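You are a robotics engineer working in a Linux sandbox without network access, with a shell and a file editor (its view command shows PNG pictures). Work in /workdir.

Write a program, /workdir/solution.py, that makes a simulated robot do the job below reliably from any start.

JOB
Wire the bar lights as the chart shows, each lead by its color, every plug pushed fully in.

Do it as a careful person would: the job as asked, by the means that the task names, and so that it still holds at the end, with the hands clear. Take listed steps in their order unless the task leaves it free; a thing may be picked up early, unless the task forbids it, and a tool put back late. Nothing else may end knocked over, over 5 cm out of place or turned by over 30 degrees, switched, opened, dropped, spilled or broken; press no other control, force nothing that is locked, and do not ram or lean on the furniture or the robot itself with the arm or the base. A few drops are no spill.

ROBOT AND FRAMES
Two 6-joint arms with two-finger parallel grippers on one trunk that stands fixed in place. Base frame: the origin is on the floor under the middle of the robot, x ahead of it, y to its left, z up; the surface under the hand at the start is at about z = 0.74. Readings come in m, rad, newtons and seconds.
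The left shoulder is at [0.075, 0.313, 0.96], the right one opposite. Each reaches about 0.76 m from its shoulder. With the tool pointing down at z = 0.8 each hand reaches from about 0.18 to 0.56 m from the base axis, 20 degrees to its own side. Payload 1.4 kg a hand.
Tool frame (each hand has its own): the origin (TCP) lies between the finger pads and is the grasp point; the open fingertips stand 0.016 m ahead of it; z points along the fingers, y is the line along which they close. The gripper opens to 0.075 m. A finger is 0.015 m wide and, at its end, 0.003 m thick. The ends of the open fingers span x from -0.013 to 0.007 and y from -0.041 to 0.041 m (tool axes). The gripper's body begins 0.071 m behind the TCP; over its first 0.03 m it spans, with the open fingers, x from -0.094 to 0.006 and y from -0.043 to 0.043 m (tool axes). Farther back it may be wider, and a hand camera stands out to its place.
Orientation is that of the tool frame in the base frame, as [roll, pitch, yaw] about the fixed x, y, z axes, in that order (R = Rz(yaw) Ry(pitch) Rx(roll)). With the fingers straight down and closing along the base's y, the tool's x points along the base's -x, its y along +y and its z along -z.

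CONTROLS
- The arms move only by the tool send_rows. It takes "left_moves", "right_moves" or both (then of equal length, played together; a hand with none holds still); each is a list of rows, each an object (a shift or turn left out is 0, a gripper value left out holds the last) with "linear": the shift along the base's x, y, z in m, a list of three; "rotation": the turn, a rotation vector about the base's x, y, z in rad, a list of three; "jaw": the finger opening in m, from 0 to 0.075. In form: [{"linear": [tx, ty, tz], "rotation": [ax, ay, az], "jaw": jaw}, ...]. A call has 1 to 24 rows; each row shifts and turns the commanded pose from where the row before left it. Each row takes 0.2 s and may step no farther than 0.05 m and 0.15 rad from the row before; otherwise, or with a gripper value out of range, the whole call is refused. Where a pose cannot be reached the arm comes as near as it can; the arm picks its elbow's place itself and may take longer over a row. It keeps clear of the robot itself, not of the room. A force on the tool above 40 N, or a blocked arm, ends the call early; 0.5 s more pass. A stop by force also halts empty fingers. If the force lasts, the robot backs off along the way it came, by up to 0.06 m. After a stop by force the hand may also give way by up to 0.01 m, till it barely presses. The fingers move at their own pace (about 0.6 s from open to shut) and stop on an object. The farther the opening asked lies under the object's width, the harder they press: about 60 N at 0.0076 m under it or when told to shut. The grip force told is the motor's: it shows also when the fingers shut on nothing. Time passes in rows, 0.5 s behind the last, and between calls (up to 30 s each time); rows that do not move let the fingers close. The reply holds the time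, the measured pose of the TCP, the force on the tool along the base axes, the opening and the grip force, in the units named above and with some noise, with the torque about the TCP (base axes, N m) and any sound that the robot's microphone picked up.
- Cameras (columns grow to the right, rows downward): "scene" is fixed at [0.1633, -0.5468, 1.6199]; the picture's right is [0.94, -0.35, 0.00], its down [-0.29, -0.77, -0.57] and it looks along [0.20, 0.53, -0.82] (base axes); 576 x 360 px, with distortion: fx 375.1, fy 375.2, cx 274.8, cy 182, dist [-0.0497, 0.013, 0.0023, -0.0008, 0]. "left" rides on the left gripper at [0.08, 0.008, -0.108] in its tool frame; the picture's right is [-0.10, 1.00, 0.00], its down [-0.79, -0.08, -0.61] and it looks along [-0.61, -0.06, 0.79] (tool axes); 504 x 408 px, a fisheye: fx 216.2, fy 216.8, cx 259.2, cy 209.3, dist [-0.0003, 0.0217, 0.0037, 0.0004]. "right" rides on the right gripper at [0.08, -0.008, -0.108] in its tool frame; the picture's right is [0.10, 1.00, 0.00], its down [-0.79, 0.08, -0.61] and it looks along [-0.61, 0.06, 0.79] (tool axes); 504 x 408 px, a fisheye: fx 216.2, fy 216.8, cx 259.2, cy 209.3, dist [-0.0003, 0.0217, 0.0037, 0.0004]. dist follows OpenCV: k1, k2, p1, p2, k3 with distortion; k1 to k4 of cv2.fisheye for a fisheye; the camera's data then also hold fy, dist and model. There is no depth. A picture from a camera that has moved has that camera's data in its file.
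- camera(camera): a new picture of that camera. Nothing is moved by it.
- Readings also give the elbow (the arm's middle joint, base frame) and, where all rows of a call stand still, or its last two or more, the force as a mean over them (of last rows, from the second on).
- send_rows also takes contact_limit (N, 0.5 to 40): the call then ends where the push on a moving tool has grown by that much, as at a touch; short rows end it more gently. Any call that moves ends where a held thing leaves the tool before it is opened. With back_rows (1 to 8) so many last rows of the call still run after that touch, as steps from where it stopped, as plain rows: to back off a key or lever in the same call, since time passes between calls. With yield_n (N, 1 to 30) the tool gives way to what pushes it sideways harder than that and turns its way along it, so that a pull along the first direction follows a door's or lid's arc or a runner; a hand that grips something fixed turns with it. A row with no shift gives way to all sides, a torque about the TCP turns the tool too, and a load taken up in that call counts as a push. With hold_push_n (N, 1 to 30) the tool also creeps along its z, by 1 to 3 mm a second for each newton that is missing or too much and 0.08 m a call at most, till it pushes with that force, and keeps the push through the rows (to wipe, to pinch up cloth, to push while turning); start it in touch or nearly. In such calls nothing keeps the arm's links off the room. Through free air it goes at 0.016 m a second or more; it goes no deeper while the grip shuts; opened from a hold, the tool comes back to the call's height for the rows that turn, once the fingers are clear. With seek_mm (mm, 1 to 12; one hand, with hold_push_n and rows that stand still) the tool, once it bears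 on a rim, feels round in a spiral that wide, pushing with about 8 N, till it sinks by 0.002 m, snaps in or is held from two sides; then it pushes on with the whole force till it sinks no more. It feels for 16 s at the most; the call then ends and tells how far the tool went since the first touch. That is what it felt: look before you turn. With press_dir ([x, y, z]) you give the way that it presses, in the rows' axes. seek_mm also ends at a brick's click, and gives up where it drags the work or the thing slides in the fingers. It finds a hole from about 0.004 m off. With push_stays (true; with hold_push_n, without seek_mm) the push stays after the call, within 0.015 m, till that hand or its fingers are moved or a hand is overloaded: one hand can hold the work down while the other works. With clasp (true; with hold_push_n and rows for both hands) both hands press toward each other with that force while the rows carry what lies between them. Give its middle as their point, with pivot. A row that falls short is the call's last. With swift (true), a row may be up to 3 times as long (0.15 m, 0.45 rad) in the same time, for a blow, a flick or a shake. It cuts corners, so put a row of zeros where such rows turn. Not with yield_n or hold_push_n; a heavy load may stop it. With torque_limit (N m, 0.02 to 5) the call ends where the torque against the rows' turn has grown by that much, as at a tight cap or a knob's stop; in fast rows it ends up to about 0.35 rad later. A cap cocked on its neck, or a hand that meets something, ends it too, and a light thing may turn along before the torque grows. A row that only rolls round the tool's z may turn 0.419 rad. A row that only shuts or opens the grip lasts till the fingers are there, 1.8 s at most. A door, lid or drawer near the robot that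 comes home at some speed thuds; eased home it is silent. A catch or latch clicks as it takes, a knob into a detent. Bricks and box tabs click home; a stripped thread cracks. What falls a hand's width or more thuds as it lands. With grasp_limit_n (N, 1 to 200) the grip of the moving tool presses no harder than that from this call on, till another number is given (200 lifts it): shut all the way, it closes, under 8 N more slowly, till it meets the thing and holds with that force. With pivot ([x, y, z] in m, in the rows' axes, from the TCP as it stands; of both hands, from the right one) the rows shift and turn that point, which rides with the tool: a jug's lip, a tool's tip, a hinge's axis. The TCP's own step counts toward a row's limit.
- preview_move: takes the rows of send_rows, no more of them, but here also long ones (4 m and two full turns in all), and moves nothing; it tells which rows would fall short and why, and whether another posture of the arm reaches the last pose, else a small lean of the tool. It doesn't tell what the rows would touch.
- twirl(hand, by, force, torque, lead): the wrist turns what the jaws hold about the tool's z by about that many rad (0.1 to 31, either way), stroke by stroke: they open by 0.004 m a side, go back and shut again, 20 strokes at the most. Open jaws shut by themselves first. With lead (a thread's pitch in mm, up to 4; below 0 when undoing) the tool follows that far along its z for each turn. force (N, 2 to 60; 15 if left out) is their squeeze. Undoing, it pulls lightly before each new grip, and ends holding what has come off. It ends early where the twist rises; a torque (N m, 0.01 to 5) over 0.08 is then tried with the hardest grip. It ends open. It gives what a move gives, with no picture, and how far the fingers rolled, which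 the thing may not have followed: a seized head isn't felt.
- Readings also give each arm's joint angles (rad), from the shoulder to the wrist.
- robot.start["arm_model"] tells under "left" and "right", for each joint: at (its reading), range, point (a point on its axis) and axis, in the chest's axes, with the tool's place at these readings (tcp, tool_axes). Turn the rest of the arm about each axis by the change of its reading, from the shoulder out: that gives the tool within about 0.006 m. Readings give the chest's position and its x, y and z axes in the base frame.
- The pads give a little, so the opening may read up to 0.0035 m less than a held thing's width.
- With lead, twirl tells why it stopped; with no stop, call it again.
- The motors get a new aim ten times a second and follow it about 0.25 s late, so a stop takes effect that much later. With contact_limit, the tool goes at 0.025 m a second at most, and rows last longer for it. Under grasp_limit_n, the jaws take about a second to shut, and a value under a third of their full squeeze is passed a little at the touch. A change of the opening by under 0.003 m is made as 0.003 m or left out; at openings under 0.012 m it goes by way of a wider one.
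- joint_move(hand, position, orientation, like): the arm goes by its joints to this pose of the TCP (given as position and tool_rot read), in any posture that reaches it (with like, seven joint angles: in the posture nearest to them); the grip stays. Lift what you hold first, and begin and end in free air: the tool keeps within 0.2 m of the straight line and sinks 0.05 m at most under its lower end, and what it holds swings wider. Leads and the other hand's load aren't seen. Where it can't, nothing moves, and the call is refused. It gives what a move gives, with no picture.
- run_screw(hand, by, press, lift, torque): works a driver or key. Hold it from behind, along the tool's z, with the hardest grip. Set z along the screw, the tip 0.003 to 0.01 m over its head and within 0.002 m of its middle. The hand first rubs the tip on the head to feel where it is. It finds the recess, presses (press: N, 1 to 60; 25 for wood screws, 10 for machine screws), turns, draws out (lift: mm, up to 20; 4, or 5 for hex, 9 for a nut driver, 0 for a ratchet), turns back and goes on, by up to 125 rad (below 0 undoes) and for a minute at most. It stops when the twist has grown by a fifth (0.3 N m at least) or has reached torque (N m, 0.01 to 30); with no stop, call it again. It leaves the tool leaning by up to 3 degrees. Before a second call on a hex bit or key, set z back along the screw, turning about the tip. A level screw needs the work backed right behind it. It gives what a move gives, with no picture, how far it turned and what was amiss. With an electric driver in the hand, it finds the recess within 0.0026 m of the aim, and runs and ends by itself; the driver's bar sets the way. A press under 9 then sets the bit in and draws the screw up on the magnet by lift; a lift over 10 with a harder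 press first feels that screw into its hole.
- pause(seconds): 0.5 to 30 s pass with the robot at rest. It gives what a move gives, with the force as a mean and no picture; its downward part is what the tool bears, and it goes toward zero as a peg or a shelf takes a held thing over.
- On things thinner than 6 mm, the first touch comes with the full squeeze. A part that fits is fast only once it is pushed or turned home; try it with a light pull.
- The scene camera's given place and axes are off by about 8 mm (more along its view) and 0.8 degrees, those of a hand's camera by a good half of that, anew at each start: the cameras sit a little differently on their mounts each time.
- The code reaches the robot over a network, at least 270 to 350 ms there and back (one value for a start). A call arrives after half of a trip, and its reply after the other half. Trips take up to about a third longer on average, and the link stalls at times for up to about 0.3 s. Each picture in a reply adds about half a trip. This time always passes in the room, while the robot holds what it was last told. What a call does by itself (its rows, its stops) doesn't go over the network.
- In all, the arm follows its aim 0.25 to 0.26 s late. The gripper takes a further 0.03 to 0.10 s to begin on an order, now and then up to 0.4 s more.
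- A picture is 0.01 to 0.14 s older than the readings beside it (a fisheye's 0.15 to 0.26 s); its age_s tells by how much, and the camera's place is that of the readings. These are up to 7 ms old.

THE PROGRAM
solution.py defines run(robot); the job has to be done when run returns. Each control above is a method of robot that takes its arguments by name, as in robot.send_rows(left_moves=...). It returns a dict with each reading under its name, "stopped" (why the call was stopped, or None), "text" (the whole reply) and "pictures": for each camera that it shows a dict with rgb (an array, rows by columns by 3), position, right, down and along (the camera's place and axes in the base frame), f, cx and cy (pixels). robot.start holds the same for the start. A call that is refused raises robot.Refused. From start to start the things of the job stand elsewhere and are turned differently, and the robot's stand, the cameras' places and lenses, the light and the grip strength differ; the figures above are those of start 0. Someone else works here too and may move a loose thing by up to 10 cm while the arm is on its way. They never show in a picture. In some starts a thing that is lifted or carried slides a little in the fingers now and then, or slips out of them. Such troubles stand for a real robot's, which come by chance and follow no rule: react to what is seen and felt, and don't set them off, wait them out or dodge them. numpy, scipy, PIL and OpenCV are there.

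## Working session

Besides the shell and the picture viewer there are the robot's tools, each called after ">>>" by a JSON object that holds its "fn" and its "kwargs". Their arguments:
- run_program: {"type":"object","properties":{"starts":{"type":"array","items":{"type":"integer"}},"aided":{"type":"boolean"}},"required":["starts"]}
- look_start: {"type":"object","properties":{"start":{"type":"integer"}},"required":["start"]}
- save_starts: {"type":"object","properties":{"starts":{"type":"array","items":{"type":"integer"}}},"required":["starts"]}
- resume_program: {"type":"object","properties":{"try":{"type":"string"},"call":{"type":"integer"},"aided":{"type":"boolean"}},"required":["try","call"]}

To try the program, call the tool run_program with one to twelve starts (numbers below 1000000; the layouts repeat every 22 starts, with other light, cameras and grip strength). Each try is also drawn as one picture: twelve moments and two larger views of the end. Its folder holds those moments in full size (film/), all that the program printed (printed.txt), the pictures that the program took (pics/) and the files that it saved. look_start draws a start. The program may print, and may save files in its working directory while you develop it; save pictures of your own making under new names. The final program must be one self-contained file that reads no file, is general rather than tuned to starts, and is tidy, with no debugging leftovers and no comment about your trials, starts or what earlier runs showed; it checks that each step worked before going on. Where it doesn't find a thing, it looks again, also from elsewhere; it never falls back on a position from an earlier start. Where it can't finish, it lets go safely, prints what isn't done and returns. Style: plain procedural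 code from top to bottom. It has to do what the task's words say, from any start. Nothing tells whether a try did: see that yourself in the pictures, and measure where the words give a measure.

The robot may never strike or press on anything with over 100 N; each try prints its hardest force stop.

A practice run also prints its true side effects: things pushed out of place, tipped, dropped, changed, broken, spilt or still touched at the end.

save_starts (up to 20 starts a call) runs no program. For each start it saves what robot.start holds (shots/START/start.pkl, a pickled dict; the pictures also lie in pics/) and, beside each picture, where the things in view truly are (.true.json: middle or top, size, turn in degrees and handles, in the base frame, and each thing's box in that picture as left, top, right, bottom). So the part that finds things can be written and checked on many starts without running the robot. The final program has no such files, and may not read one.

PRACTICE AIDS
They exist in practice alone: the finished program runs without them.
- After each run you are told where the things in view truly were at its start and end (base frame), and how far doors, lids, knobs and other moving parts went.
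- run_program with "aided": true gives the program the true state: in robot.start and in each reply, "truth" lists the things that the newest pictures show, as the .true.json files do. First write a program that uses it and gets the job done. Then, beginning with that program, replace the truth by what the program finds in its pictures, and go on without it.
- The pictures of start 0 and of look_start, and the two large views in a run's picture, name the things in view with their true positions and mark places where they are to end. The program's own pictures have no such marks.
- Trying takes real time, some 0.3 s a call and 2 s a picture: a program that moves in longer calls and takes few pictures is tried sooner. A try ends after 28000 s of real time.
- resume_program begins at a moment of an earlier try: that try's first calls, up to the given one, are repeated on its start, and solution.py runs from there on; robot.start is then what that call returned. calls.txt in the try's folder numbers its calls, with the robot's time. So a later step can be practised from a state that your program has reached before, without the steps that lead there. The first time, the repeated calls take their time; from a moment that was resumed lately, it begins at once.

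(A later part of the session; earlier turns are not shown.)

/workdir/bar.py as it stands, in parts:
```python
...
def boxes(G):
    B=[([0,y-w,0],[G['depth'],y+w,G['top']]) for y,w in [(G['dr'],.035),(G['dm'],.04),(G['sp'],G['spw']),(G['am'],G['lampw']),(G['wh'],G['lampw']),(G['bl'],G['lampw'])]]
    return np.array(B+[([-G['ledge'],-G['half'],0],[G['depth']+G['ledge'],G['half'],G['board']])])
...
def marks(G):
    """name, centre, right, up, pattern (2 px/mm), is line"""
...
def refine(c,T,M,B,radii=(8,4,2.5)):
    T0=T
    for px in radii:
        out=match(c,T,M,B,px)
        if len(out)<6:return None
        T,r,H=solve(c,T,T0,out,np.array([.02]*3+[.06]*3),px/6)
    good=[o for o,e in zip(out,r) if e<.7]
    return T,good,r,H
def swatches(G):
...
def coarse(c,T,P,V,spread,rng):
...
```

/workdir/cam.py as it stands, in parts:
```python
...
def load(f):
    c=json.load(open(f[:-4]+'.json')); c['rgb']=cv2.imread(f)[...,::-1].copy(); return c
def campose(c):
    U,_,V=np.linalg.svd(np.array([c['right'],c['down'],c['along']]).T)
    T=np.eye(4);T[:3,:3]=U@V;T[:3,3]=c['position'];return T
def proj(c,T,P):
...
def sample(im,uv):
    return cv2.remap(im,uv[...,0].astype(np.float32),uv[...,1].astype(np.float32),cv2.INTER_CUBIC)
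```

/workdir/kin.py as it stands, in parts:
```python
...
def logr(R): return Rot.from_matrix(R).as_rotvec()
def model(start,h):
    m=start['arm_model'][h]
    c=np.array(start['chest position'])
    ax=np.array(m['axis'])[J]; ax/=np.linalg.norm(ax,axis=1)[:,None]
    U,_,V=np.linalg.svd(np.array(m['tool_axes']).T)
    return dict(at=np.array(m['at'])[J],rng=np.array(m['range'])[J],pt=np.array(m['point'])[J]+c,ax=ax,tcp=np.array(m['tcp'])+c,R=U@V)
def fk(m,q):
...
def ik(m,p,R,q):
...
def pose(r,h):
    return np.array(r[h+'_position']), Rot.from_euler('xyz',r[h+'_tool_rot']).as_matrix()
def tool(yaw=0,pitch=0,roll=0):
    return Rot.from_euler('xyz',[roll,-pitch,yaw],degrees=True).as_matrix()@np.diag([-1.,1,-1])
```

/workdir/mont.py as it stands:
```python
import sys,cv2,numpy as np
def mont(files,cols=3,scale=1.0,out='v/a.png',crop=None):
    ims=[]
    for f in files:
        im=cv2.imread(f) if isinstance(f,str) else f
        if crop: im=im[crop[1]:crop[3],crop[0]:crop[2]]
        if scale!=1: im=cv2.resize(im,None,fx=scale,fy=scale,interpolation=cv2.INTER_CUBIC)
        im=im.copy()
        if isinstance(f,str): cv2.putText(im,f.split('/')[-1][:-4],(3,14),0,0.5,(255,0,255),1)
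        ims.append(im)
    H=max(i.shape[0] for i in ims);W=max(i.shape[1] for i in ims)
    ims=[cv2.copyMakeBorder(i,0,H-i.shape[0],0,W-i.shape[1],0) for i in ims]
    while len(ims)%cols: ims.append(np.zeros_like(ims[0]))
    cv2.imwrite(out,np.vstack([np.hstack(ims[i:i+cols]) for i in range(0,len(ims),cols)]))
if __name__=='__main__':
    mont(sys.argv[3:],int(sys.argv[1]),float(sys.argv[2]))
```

View /workdir/v/a.png

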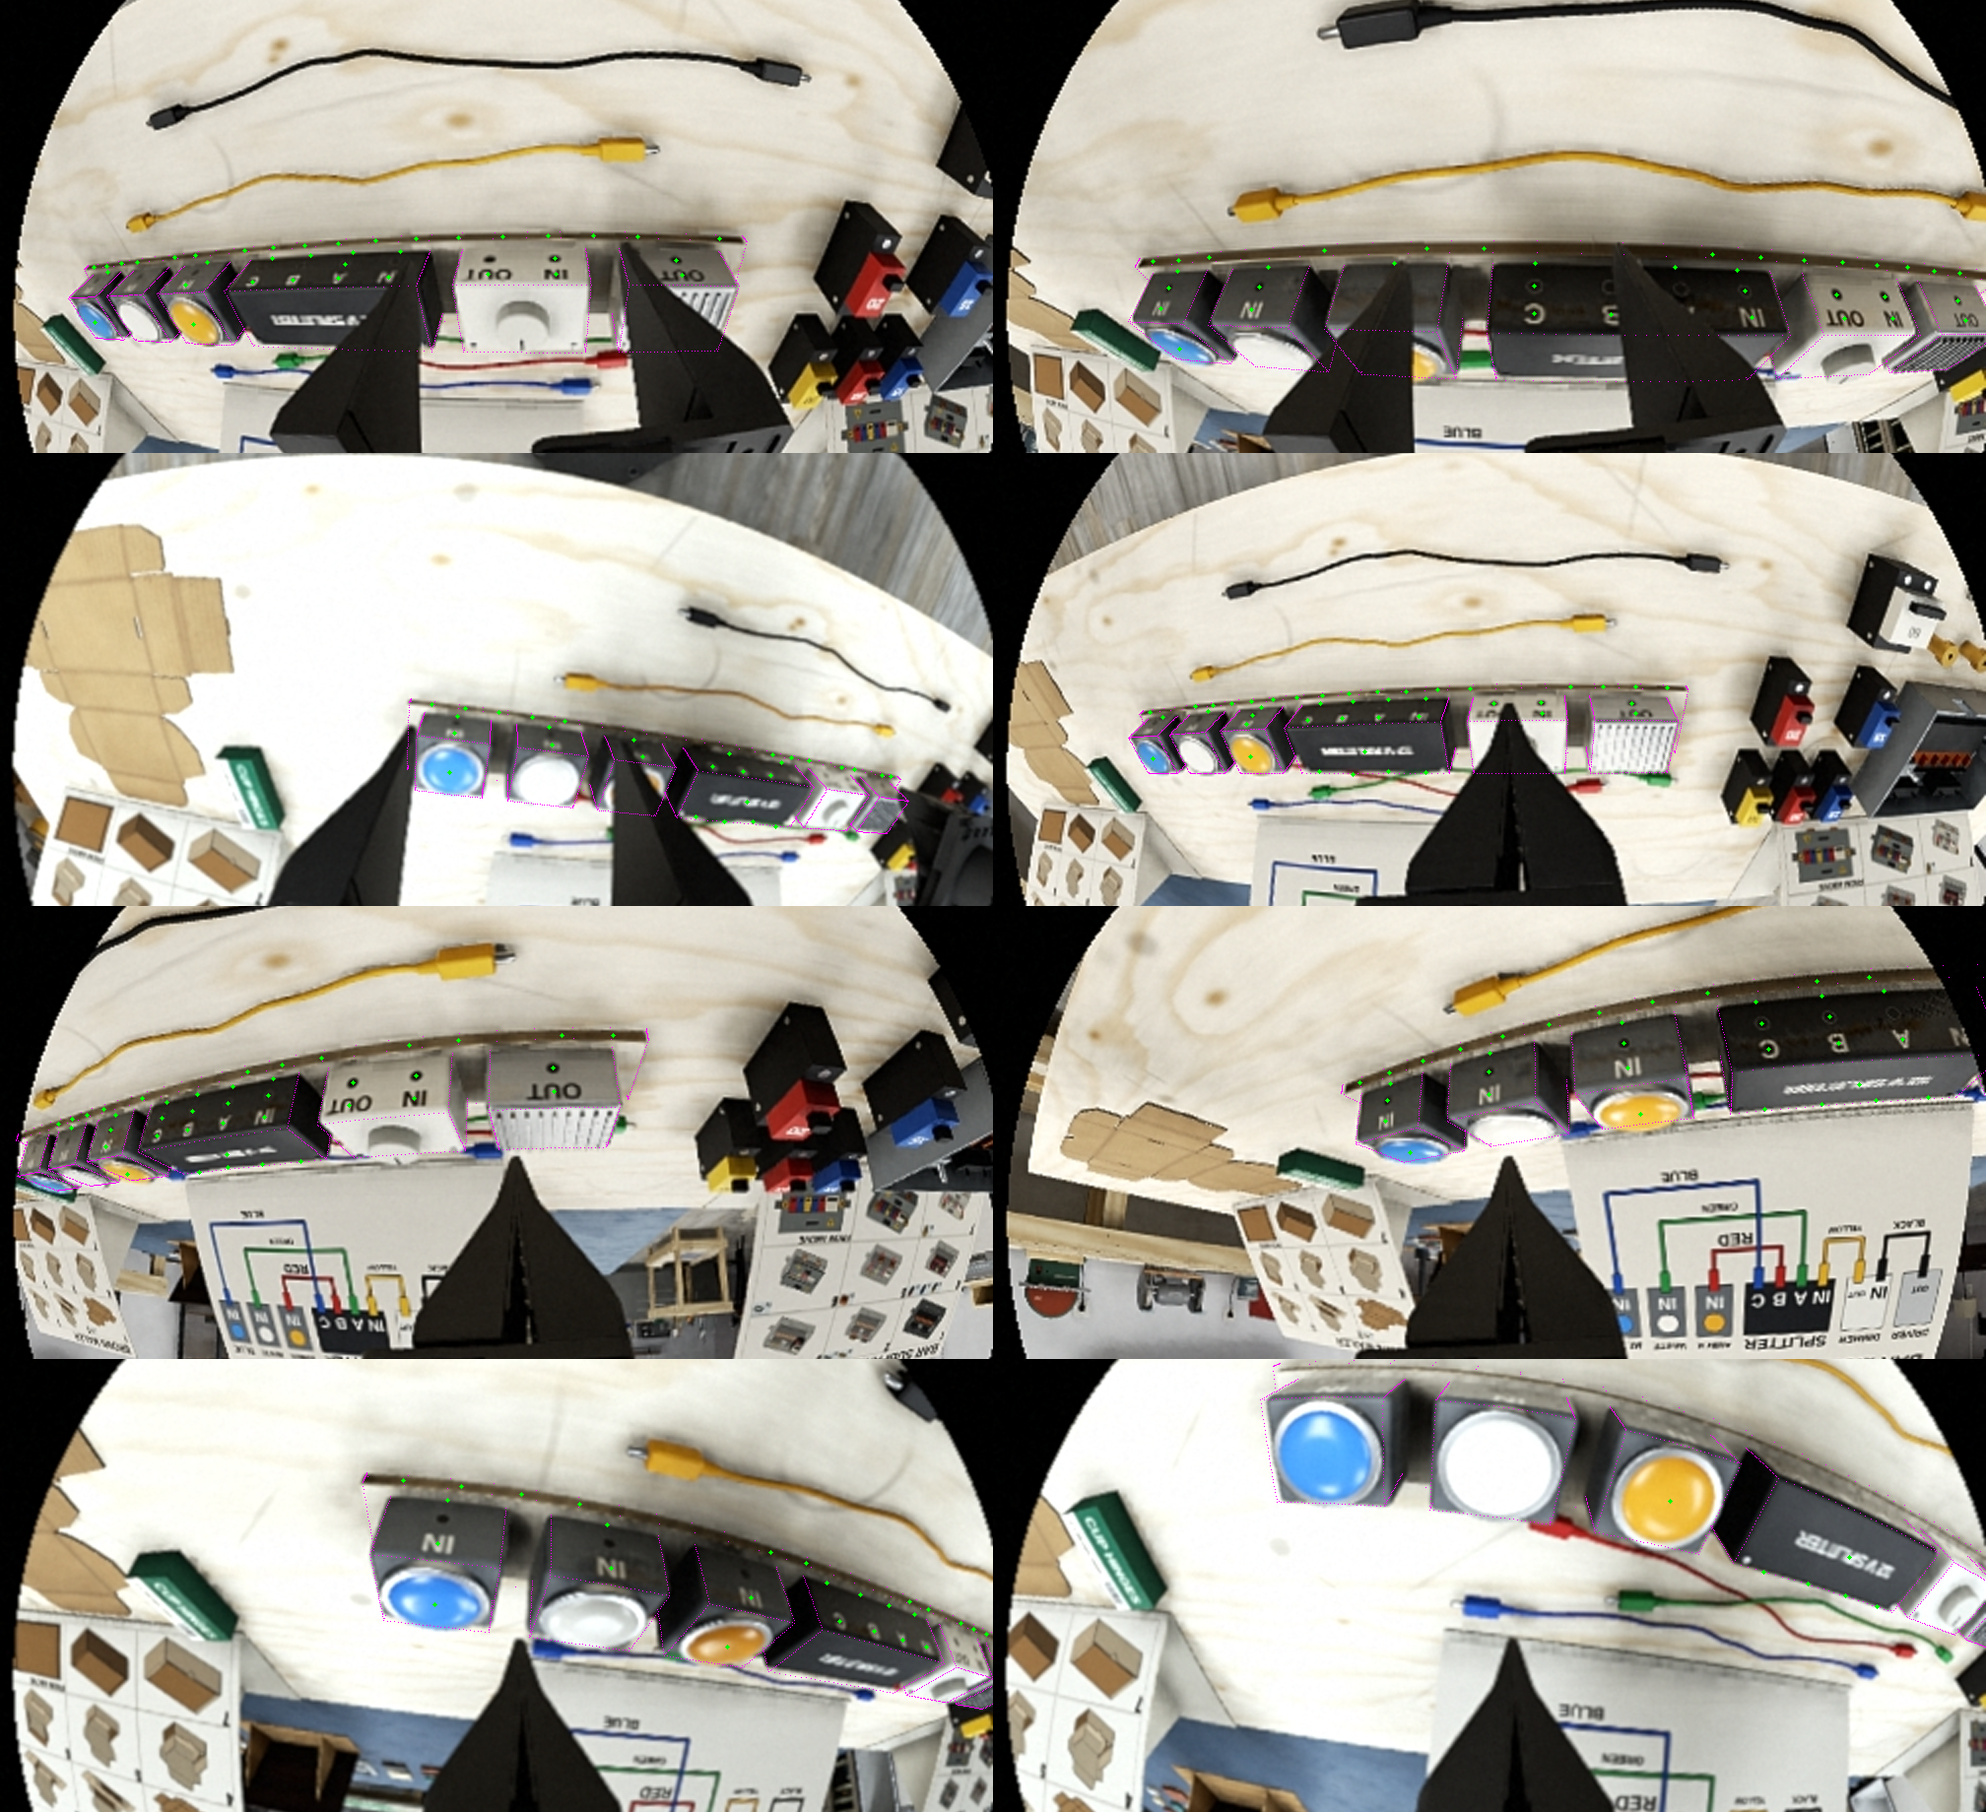

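```bash
cd /workdir; cat > t3.py <<'EOF'
from bar import *; from mont import mont
import pickle
R=dict(pickle.load(open('poses.pkl','rb')))
ims=[]
for f,p in [('runs/005_start0/pics/020_left.png',(.343,.001)),('runs/005_start0/pics/013_left.png',(.4,.296)),('runs/005_start0/pics/015_left.png',(.4,.296)),('runs/004_start0/pics/028_right.png',(.421,-.087)),('runs/005_start0/pics/013_left.png',(.345,.384)),('runs/005_start0/pics/022_left.png',(.421,-.087))]:
    c=load(f);T=R[f];s=10000
    Yg,Xg=np.meshgrid(p[1]-.08+.035-np.arange(700)/s,p[0]-.467+.02-np.arange(400)/s)
    im=sample(c['rgb'][...,::-1],proj(c,T,np.stack([Xg,Yg,Xg*0+.006],-1)));im=np.uint8(255*(im/255.)**.7)
    for k in range(0,700,50): cv2.line(im,(k,0),(k,10),(0,0,255),1)
    for k in range(0,400,50): cv2.line(im,(0,k),(10,k),(0,0,255),1)
    cv2.circle(im,(350,200),2,(0,0,255),-1)
    print(T[:3,3]+[.467,.08,0]-[*p,0])
    ims.append(im)
mont(ims,2)
ims=[]
for h in ('left','right'):
    a=np.median([cv2.imread(f'shots/{i}/pics/000_{h}.png') for i in range(40)],0)
    ims.append(np.uint8(255*(a/255.)**.5))
for f in ['runs/004_start0/pics/019_left.png','runs/004_start0/pics/031_right.png']: ims.append(np.uint8(255*(cv2.imread(f)/255.)**.5))
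mont(ims,2,3,'v/b.png',(110,150,430,350))
for i in (0,1,2,3): print({k:v for k,v in json.load(open(f'shots/{i}/pics/000_left.json')).items() if k in('f','cx','cy','dist')})
EOF
python3 t3.py
```

```text
[-0.08051074  0.01703846  0.15517314]
[-0.13326772  0.03003845  0.15667687]
[-0.13380626 -0.07443427  0.16114115]
[-0.1186722   0.06410258  0.13563639]
[-0.07826772 -0.05796155  0.15667687]
[-0.14794154  0.09302555  0.14576505]
{'f': 216.2, 'cx': 259.2, 'cy': 209.3, 'dist': [-0.0003, 0.0217, 0.0037, 0.0004]}
{'f': 216.2, 'cx': 259.2, 'cy': 209.3, 'dist': [-0.0003, 0.0217, 0.0037, 0.0004]}
{'f': 216.2, 'cx': 259.2, 'cy': 209.3, 'dist': [-0.0003, 0.0217, 0.0037, 0.0004]}
{'f': 216.2, 'cx': 259.2, 'cy': 209.3, 'dist': [-0.0003, 0.0217, 0.0037, 0.0004]}
```

View /workdir/v/a.png

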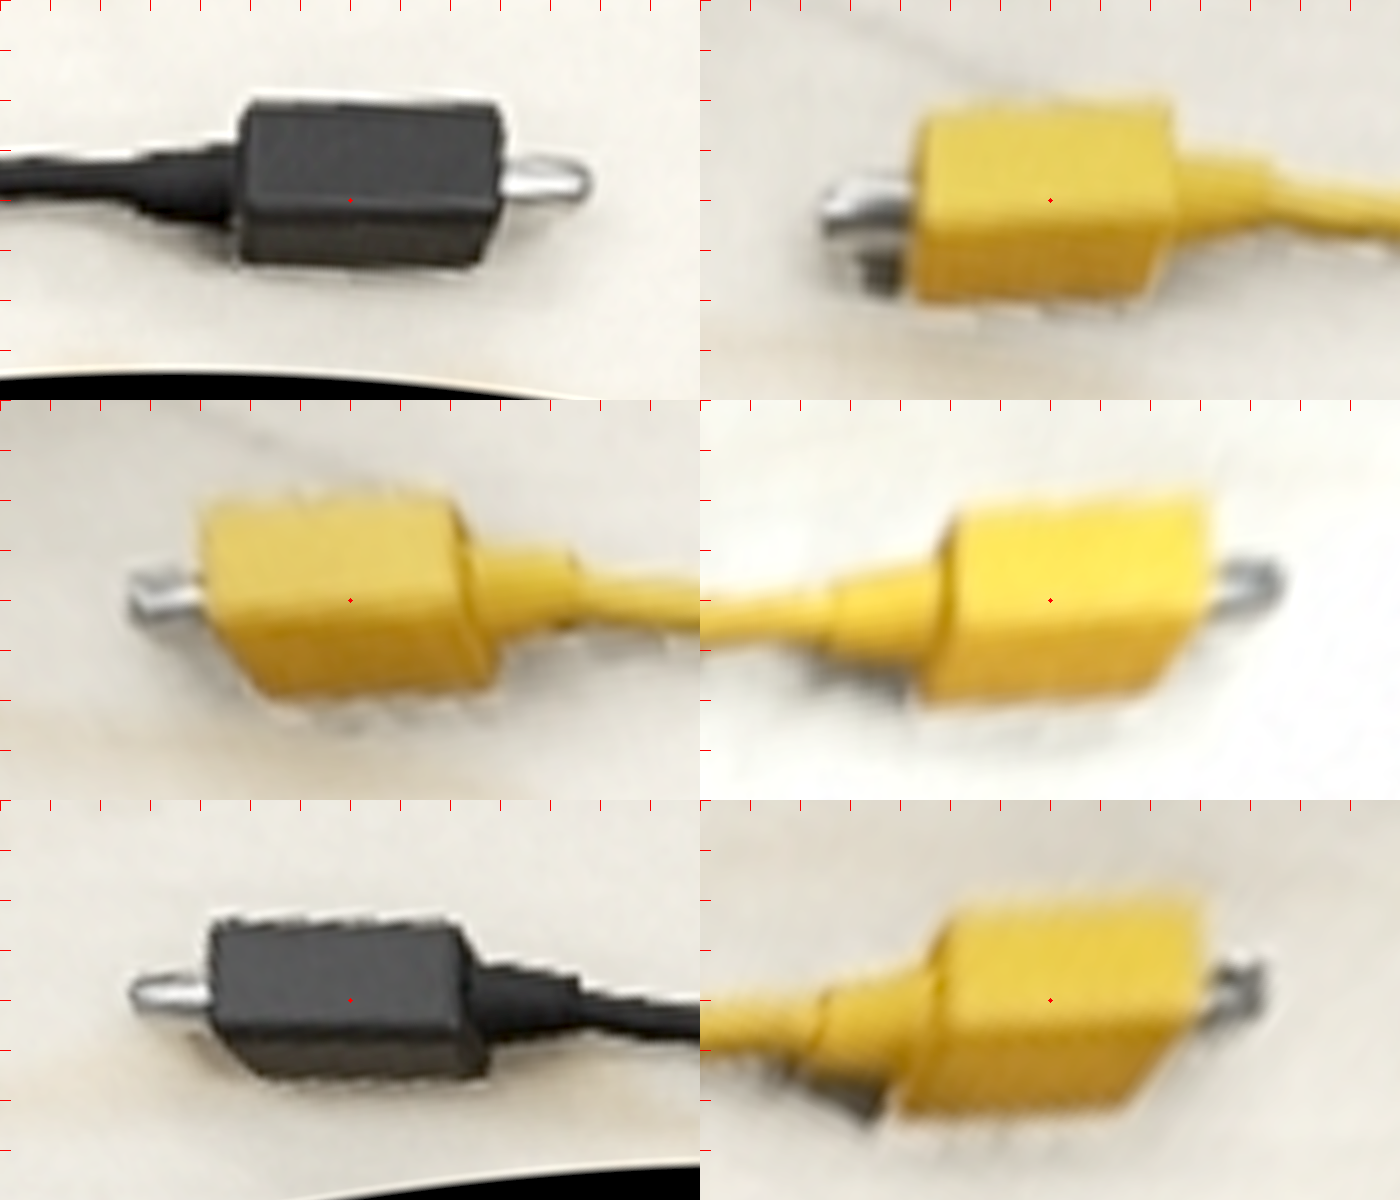

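View /workdir/v/b.png

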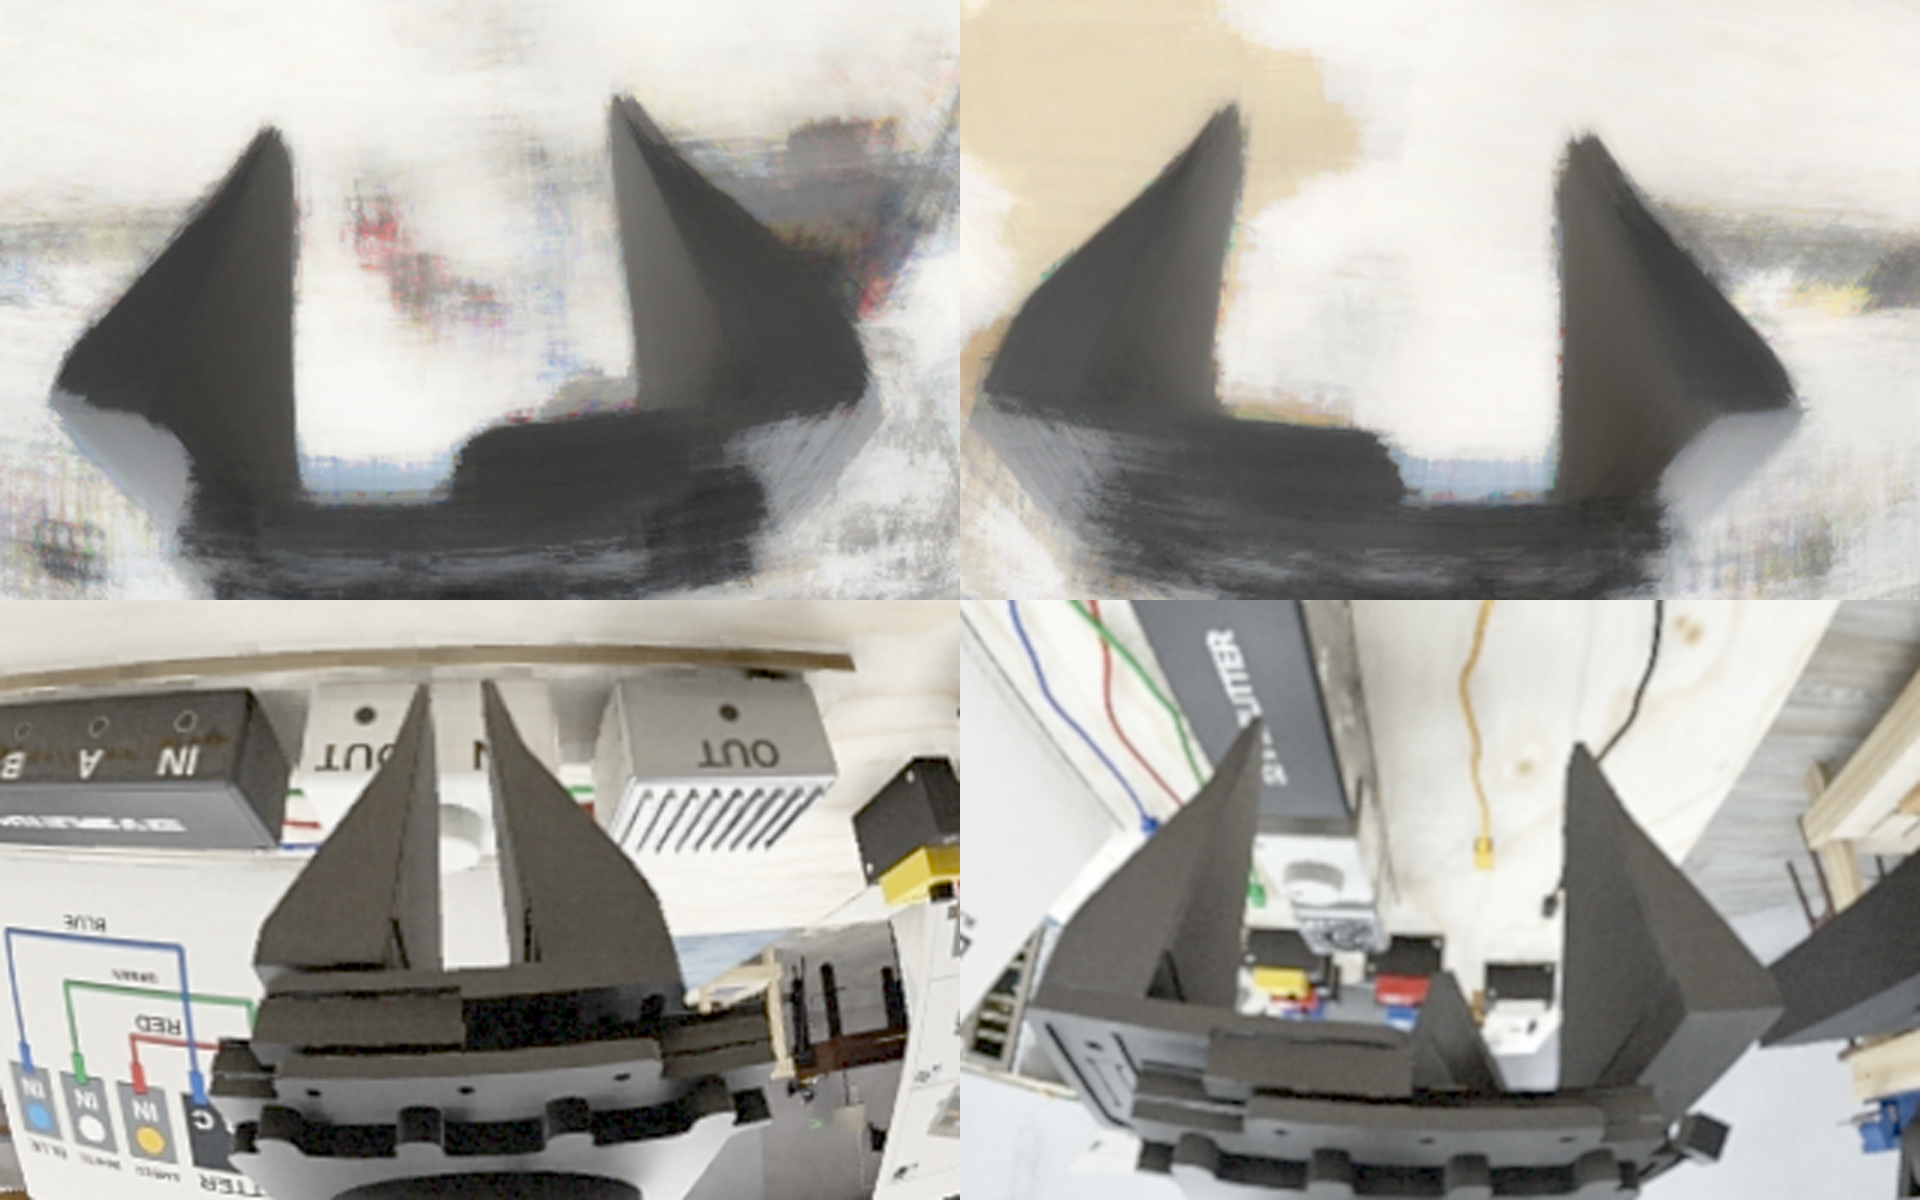

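```bash
cd /workdir; cat > build.sh <<'EOF'
#!/bin/bash
# concatenates the given parts into solution.py, dropping local imports
cat "$@" | grep -v -E '^from (kin|cam|bar|mont|mv|core) import' > solution.py
python3 -c "import solution"
EOF
chmod +x build.sh
cat > mv.py <<'EOF'
from kin import *
LOG=[]
ARM={}
def setup(robot):
    for h in ('left','right'):
        m=model(robot.start,h);m['q']=m['at'].copy();m['cmd']=m['at'].copy();ARM[h]=m
    LOG.append(('start',robot.start))
def note(r):
    for h,m in ARM.items():
        m['q']=ik(m,*pose(r,h),np.array(r[h+'_joint angles'])[J])[0]
    ex=[l for l in r['text'].split('\n') if not l.startswith(('left_','right_','chest','time','left joints','right joints'))]
    if ex or r['stopped']: print('  !',r['stopped'],ex)
    LOG.append(('move',r,{h:ARM[h]['cmd'].copy() for h in ARM}))
    return r
def goq(robot,h,q1,jaw=None,v=1.,**kw):
    m=ARM[h];q0=m['cmd']
    n=1
    while True:
        ps=[fk(m,q0+(q1-q0)*k/n)[:2] for k in range(n+1)]
        st=[(b[0]-a[0],logr(b[1]@a[1].T)) for a,b in zip(ps,ps[1:])]
        big=max(max(np.linalg.norm(d)/.04,np.linalg.norm(w)/.14) for d,w in st)/v
        if big<=1:break
        n=max(n+1,int(n*big))
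    rows=[dict(linear=list(d),rotation=list(w),**({} if jaw is None else {'jaw':jaw})) for d,w in st]
    m['cmd']=q1
    for i in range(0,n,24): r=note(robot.send_rows(**{h+'_moves':rows[i:i+24]},**kw))
    return r
def go(robot,h,p,R,jaw=None,v=1.,**kw):
    m=ARM[h];q,e=ik(m,np.array(p,float),R,m['cmd'])
    if e>1e-3 or (np.minimum(q-m['rng'][:,0],m['rng'][:,1]-q)<.02).any(): print('unreachable',h,p);return None
    return goq(robot,h,q,jaw,v,**kw)
def snap(robot,h):
    r=robot.camera(camera=h);c=r['pictures'][h]
    LOG.append(('pic',h,dict(c),{k:ARM[k]['q'].copy() for k in ARM},r.get('truth')))
    return c
EOF
cat > e1.py <<'EOF'
from mv import *
def run(robot):
    setup(robot);rng=np.random.default_rng(int(robot.start['pictures']['scene']['position'][0]*1e4)%1000)
    go(robot,'left',[.28,.42,.98],tool(),0.075);go(robot,'right',[.28,-.42,.98],tool(),0.075)
    for h,s in (('left',1),('right',-1)):
        snap(robot,h)
        go(robot,h,[.36,s*.25,.92],tool(0,10),0.0);snap(robot,h)
        k=0
        while k<16:
            p=[rng.uniform(.36,.48),s*rng.uniform(-.05,.3),rng.uniform(.83,.93)];a=rng.uniform(-60,60)-s*15;R=tool(a,rng.uniform(0,45),rng.uniform(-15,15))
            if (np.array(p)+R@[.08,0,-.108])[0]>.39: continue
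            q,e=ik(ARM[h],np.array(p),R,ARM[h]['cmd'])
            if e>1e-3 or abs(q[3])>1.5 or abs(q[5])>2 or q[2]<.3: continue
            if min(fk(ARM[h],ARM[h]['cmd']+(q-ARM[h]['cmd'])*t)[0][2] for t in np.linspace(0,1,9))<.82: continue
            goq(robot,h,q);snap(robot,h);k+=1
        go(robot,h,[.30,s*.35,.98],tool(),0.012)
    go(robot,'left',[.37,.08,.83],tool(),0.012)
    go(robot,'right',[.36,-.1,.9],tool(60,30),0.075)
    go(robot,'right',[.41,0,.87],tool(85,45),0.075);snap(robot,'right')
    go(robot,'left',[.43,.08,.83],tool(0,35),0.012);snap(robot,'right');snap(robot,'left');snap(robot,'scene')
    pickle.dump(LOG,open('log.pkl','wb'))
EOF
./build.sh kin.py mv.py e1.py
```

```text
(no output)
```

>>> {"fn": "run_program", "kwargs": {"starts": [3,7,15,25], "aided": true}}

```text
start 3: the program ran to its end; ended at 124 s after 82 calls; force stops 0; side effects: none; picture: runs/006_start3/film.png
truly, at the start (base frame, m): black lead middle [0.373, 0.115, 0.743]; black plug middle [0.41, 0.304, 0.746], turned 0.0 degrees; black plug middle [0.337, -0.073, 0.746], turned -2.0 degrees; yellow lead middle [0.409, 0.022, 0.743]; yellow plug middle [0.379, 0.211, 0.747], turned -78.0 degrees; yellow plug middle [0.431, -0.169, 0.746], turned -86.0 degrees; green lead middle [0.57, -0.005, 0.743]; green plug middle [0.552, 0.186, 0.746], turned 1.0 degrees; green plug middle [0.589, -0.196, 0.746], turned 45.0 degrees; red lead middle [0.541, -0.067, 0.743]; red plug middle [0.544, 0.124, 0.746], turned -21.0 degrees; blue lead middle [0.574, 0.057, 0.745]; blue plug middle [0.612, 0.239, 0.746], turned 171.0 degrees; blue plug middle [0.548, -0.124, 0.746], turned -78.0 degrees; main breaker middle [0.35, 0.47, 0.774], turned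 -90.0 degrees; thumb nut middle [0.385, 0.57, 0.756], turned -90.0 degrees
truly, at the end (base frame, m): black lead middle [0.373, 0.115, 0.743]; black plug middle [0.41, 0.304, 0.746], turned 0.0 degrees; black plug middle [0.337, -0.073, 0.746], turned -2.0 degrees; yellow lead middle [0.409, 0.022, 0.743]; yellow plug middle [0.379, 0.211, 0.747], turned -78.0 degrees; yellow plug middle [0.431, -0.169, 0.746], turned -86.0 degrees; green lead middle [0.57, -0.005, 0.743]; green plug middle [0.589, -0.196, 0.746], turned 45.0 degrees; red lead middle [0.541, -0.067, 0.743]; blue lead middle [0.574, 0.057, 0.745]; blue plug middle [0.612, 0.239, 0.746], turned 171.0 degrees; blue plug middle [0.548, -0.124, 0.746], turned -78.0 degrees; red breaker middle [0.46, 0.38, 0.774], turned -90.0 degrees; wiring chart middle [0.744, -0.02, 0.873], turned -90.0 degrees; yellow breaker middle [0.57, 0.38, 0.774], turned -90.0 degrees; red breaker middle [0.57, 0.435, 0.774], turned -90.0 degrees
truly, parts that move: brown mailer left front ear turns from 90 (shut) to 0 (open) degrees: -0 at the start, -0 to -0 on the way, -0 at the end; brown mailer left inner wall turns from 90 (shut) to 0 (open) degrees: 0 at the start, 0 to 0 on the way, 0 at the end
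  ! None ['right hand out of reach, approached as far as the arm can: row 4 (row 4: the arm would meet the other arm; short by 0.01 m and 0.052 rad)']

start 7: the program ran to its end; ended at 113 s after 82 calls; force stops 0; side effects: none; picture: runs/006_start7/film.png
truly, at the start (base frame, m): black lead middle [0.341, -0.059, 0.743]; black plug middle [0.326, 0.132, 0.746], turned -26.0 degrees; black plug middle [0.356, -0.25, 0.746], turned -4.0 degrees; yellow lead middle [0.418, 0.055, 0.743]; yellow plug middle [0.383, 0.243, 0.746], turned -28.0 degrees; yellow plug middle [0.453, -0.134, 0.746], turned -119.0 degrees; green lead middle [0.594, 0.009, 0.743]; green plug middle [0.593, 0.201, 0.746], turned -30.0 degrees; green plug middle [0.595, -0.183, 0.746], turned -9.0 degrees; red lead middle [0.554, -0.034, 0.746]; red plug middle [0.536, 0.157, 0.746], turned 2.0 degrees; red plug middle [0.574, -0.225, 0.746], turned -173.0 degrees; blue lead middle [0.549, 0.013, 0.743]; blue plug middle [0.556, 0.205, 0.746], turned -27.0 degrees; blue plug middle [0.544, -0.178, 0.746], turned -32.0 degrees; main breaker middle [0.35, 0.47, 0.774], turned -90.0 degrees
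truly, at the end (base frame, m): black lead middle [0.341, -0.059, 0.743]; black plug middle [0.326, 0.132, 0.746], turned -26.0 degrees; yellow lead middle [0.418, 0.055, 0.743]; yellow plug middle [0.383, 0.243, 0.746], turned -28.0 degrees; yellow plug middle [0.453, -0.134, 0.746], turned -119.0 degrees; green lead middle [0.594, 0.009, 0.743]; green plug middle [0.593, 0.201, 0.746], turned -30.0 degrees; green plug middle [0.595, -0.183, 0.746], turned -9.0 degrees; red lead middle [0.554, -0.034, 0.746]; red plug middle [0.536, 0.157, 0.746], turned 2.0 degrees; red plug middle [0.574, -0.225, 0.746], turned -173.0 degrees; blue lead middle [0.549, 0.013, 0.743]; blue plug middle [0.556, 0.205, 0.746], turned -27.0 degrees; blue plug middle [0.544, -0.178, 0.746], turned -32.0 degrees; red breaker middle [0.46, 0.38, 0.774], turned -90.0 degrees; wiring chart middle [0.744, -0.02, 0.873], turned -90.0 degrees
truly, parts that move: brown mailer left inner wall turns from 90 (shut) to 0 (open) degrees: 0 at the start, 0 to 0 on the way, 0 at the end
  ! None ['right hand out of reach, approached as far as the arm can: row 4 (row 4: the arm would meet the other arm; short by 0.005 m and 0.017 rad)']

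start 15: the program ran to its end; ended at 118 s after 82 calls; force stops 0; side effects: none; picture: runs/006_start15/film.png
truly, at the start (base frame, m): black lead middle [0.397, -0.053, 0.743]; black plug middle [0.389, 0.137, 0.746], turned -37.0 degrees; black plug middle [0.376, -0.241, 0.746], turned -57.0 degrees; yellow lead middle [0.429, 0.076, 0.744]; yellow plug middle [0.491, 0.256, 0.746], turned -146.0 degrees; yellow plug middle [0.356, -0.1, 0.746], turned -83.0 degrees; green lead middle [0.678, 0.059, 0.743]; green plug middle [0.704, 0.25, 0.746], turned 5.0 degrees; green plug middle [0.655, -0.131, 0.746], turned 1.0 degrees; red lead middle [0.618, -0.111, 0.743]; red plug middle [0.62, 0.081, 0.746], turned -45.0 degrees; red plug middle [0.615, -0.302, 0.746], turned -27.0 degrees; blue lead middle [0.64, -0.006, 0.743]; blue plug middle [0.633, 0.186, 0.746], turned -50.0 degrees; blue plug middle [0.647, -0.197, 0.746], turned -15.0 degrees; main breaker middle [0.4, 0.47, 0.774], turned -90.0 degrees
truly, at the end (base frame, m): black lead middle [0.397, -0.053, 0.743]; black plug middle [0.389, 0.137, 0.746], turned -37.0 degrees; yellow lead middle [0.429, 0.076, 0.744]; yellow plug middle [0.491, 0.256, 0.746], turned -146.0 degrees; yellow plug middle [0.356, -0.1, 0.746], turned -83.0 degrees; green lead middle [0.678, 0.059, 0.743]; green plug middle [0.704, 0.25, 0.746], turned 5.0 degrees; green plug middle [0.655, -0.131, 0.746], turned 1.0 degrees; red lead middle [0.618, -0.111, 0.743]; red plug middle [0.62, 0.081, 0.746], turned -45.0 degrees; red plug middle [0.615, -0.302, 0.746], turned -27.0 degrees; blue lead middle [0.64, -0.006, 0.743]; blue plug middle [0.633, 0.186, 0.746], turned -50.0 degrees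; blue plug middle [0.647, -0.197, 0.746], turned -15.0 degrees; red breaker middle [0.51, 0.38, 0.774], turned -90.0 degrees; yellow breaker middle [0.62, 0.38, 0.774], turned -90.0 degrees
truly, parts that move: brown mailer left front ear turns from 90 (shut) to 0 (open) degrees: -0 at the start, -0 to -0 on the way, -0 at the end; brown mailer left inner wall turns from 90 (shut) to 0 (open) degrees: 0 at the start, 0 to 0 on the way, 0 at the end
  ! None ['right hand out of reach, approached as far as the arm can: row 4 (row 4: the arm would meet the other arm; short by 0.006 m and 0.035 rad)']

start 25: the program ran to its end; ended at 112 s after 82 calls; force stops 0; side effects: none; picture: runs/006_start25/film.png
truly, at the start (base frame, m): black lead middle [0.373, 0.115, 0.743]; black plug middle [0.41, 0.304, 0.746], turned 0.0 degrees; black plug middle [0.337, -0.073, 0.746], turned -2.0 degrees; yellow lead middle [0.409, 0.022, 0.743]; yellow plug middle [0.379, 0.211, 0.747], turned -78.0 degrees; yellow plug middle [0.431, -0.169, 0.746], turned -86.0 degrees; green lead middle [0.57, -0.005, 0.743]; green plug middle [0.552, 0.186, 0.746], turned 1.0 degrees; green plug middle [0.589, -0.196, 0.746], turned 45.0 degrees; red lead middle [0.541, -0.067, 0.743]; red plug middle [0.544, 0.124, 0.746], turned -21.0 degrees; red plug middle [0.539, -0.259, 0.746], turned -48.0 degrees; blue lead middle [0.574, 0.057, 0.745]; blue plug middle [0.612, 0.239, 0.746], turned 171.0 degrees; blue plug middle [0.548, -0.124, 0.746], turned -78.0 degrees; main breaker middle [0.35, 0.47, 0.774], turned -90.0 degrees
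truly, at the end (base frame, m): black lead middle [0.373, 0.115, 0.743]; black plug middle [0.41, 0.304, 0.746], turned 0.0 degrees; black plug middle [0.337, -0.073, 0.746], turned -2.0 degrees; yellow lead middle [0.409, 0.022, 0.743]; yellow plug middle [0.379, 0.211, 0.747], turned -78.0 degrees; yellow plug middle [0.431, -0.169, 0.746], turned -86.0 degrees; green lead middle [0.57, -0.005, 0.743]; green plug middle [0.552, 0.186, 0.746], turned 1.0 degrees; green plug middle [0.589, -0.196, 0.746], turned 45.0 degrees; red lead middle [0.541, -0.067, 0.743]; red plug middle [0.539, -0.259, 0.746], turned -48.0 degrees; blue lead middle [0.574, 0.057, 0.745]; blue plug middle [0.612, 0.239, 0.746], turned 171.0 degrees; blue plug middle [0.548, -0.124, 0.746], turned -78.0 degrees; red breaker middle [0.46, 0.38, 0.774], turned -90.0 degrees; wiring chart middle [0.744, -0.02, 0.873], turned -90.0 degrees
truly, parts that move: brown mailer left inner wall turns from 90 (shut) to 0 (open) degrees: 0 at the start, 0 to 0 on the way, 0 at the end
  ! None ['right hand out of reach, approached as far as the arm can: row 4 (row 4: the arm would meet the other arm; short by 0.012 m and 0.052 rad)']
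```

```bash
cd /workdir; python3 -c "
from mont import *;import glob
f=sorted(glob.glob('runs/006_start7/pics/*.png'))[-4:]
ims=[np.uint8(255*(cv2.imread(i)[::-1,::-1]/255.)**.6) for i in f[:2]]+[np.uint8(255*(cv2.imread(f[3])/255.)**.6)]
mont(ims,2,1.7)"
cat > t4.py <<'EOF'
from bar import *; from kin import *
import glob,time,pickle,sys
M=marks(G);B=boxes(G);P,V=swatches(G);rng=np.random.default_rng(0)
OUT={}
for s,o in [(3,(.467,-.02)),(7,(.467,-.02)),(15,(.517,-.02)),(25,(.467,-.02))]:
    L=pickle.load(open(f'runs/006_start{s}/log.pkl','rb'));O=np.array([*o,.74]);R=[]
    for i,e in enumerate(L):
        if e[0]!='pic' or e[1]=='scene':continue
        c=e[2];T0=campose(c);T0[:3,3]-=O
        T,sc=coarse(c,T0,P,V,np.array([.008]*3+[.06]*3),rng)
        r=refine(c,T,M,B)
        nl=0 if r is None else sum(M[o[0]][0].startswith('label') for o in r[1])
        print(nl,end=' ')
        if nl>=4: R.append((i,e[1],r[0],r[1],r[3]))
    OUT[s]=(O,R);print()
pickle.dump(OUT,open('poses2.pkl','wb'))
EOF
python3 t4.py
```

```text
3 7 4 9 7 5 6 7 4 7 10 10 3 8 10 7 4 9 2 7 5 5 5 9 8 10 5 3 9 6 8 5 5 6 5 6 4 4 10 
2 6 7 7 3 9 8 4 5 1 4 10 6 4 7 9 8 9 2 7 8 6 4 3 9 6 2 4 8 9 2 6 3 1 7 4 4 4 9 
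1 6 9 6 6 7 0 6 8 6 4 7 7 7 10 7 7 5 3 8 7 7 8 10 7 10 9 2 10 8 10 9 6 3 7 9 4 3 10 
2 7 1 3 3 7 9 8 1 8 8 4 9 5 4 7 6 7 2 7 2 2 3 3 4 2 7 6 2 0 4 1 7 7 6 6 4 4 9 
```

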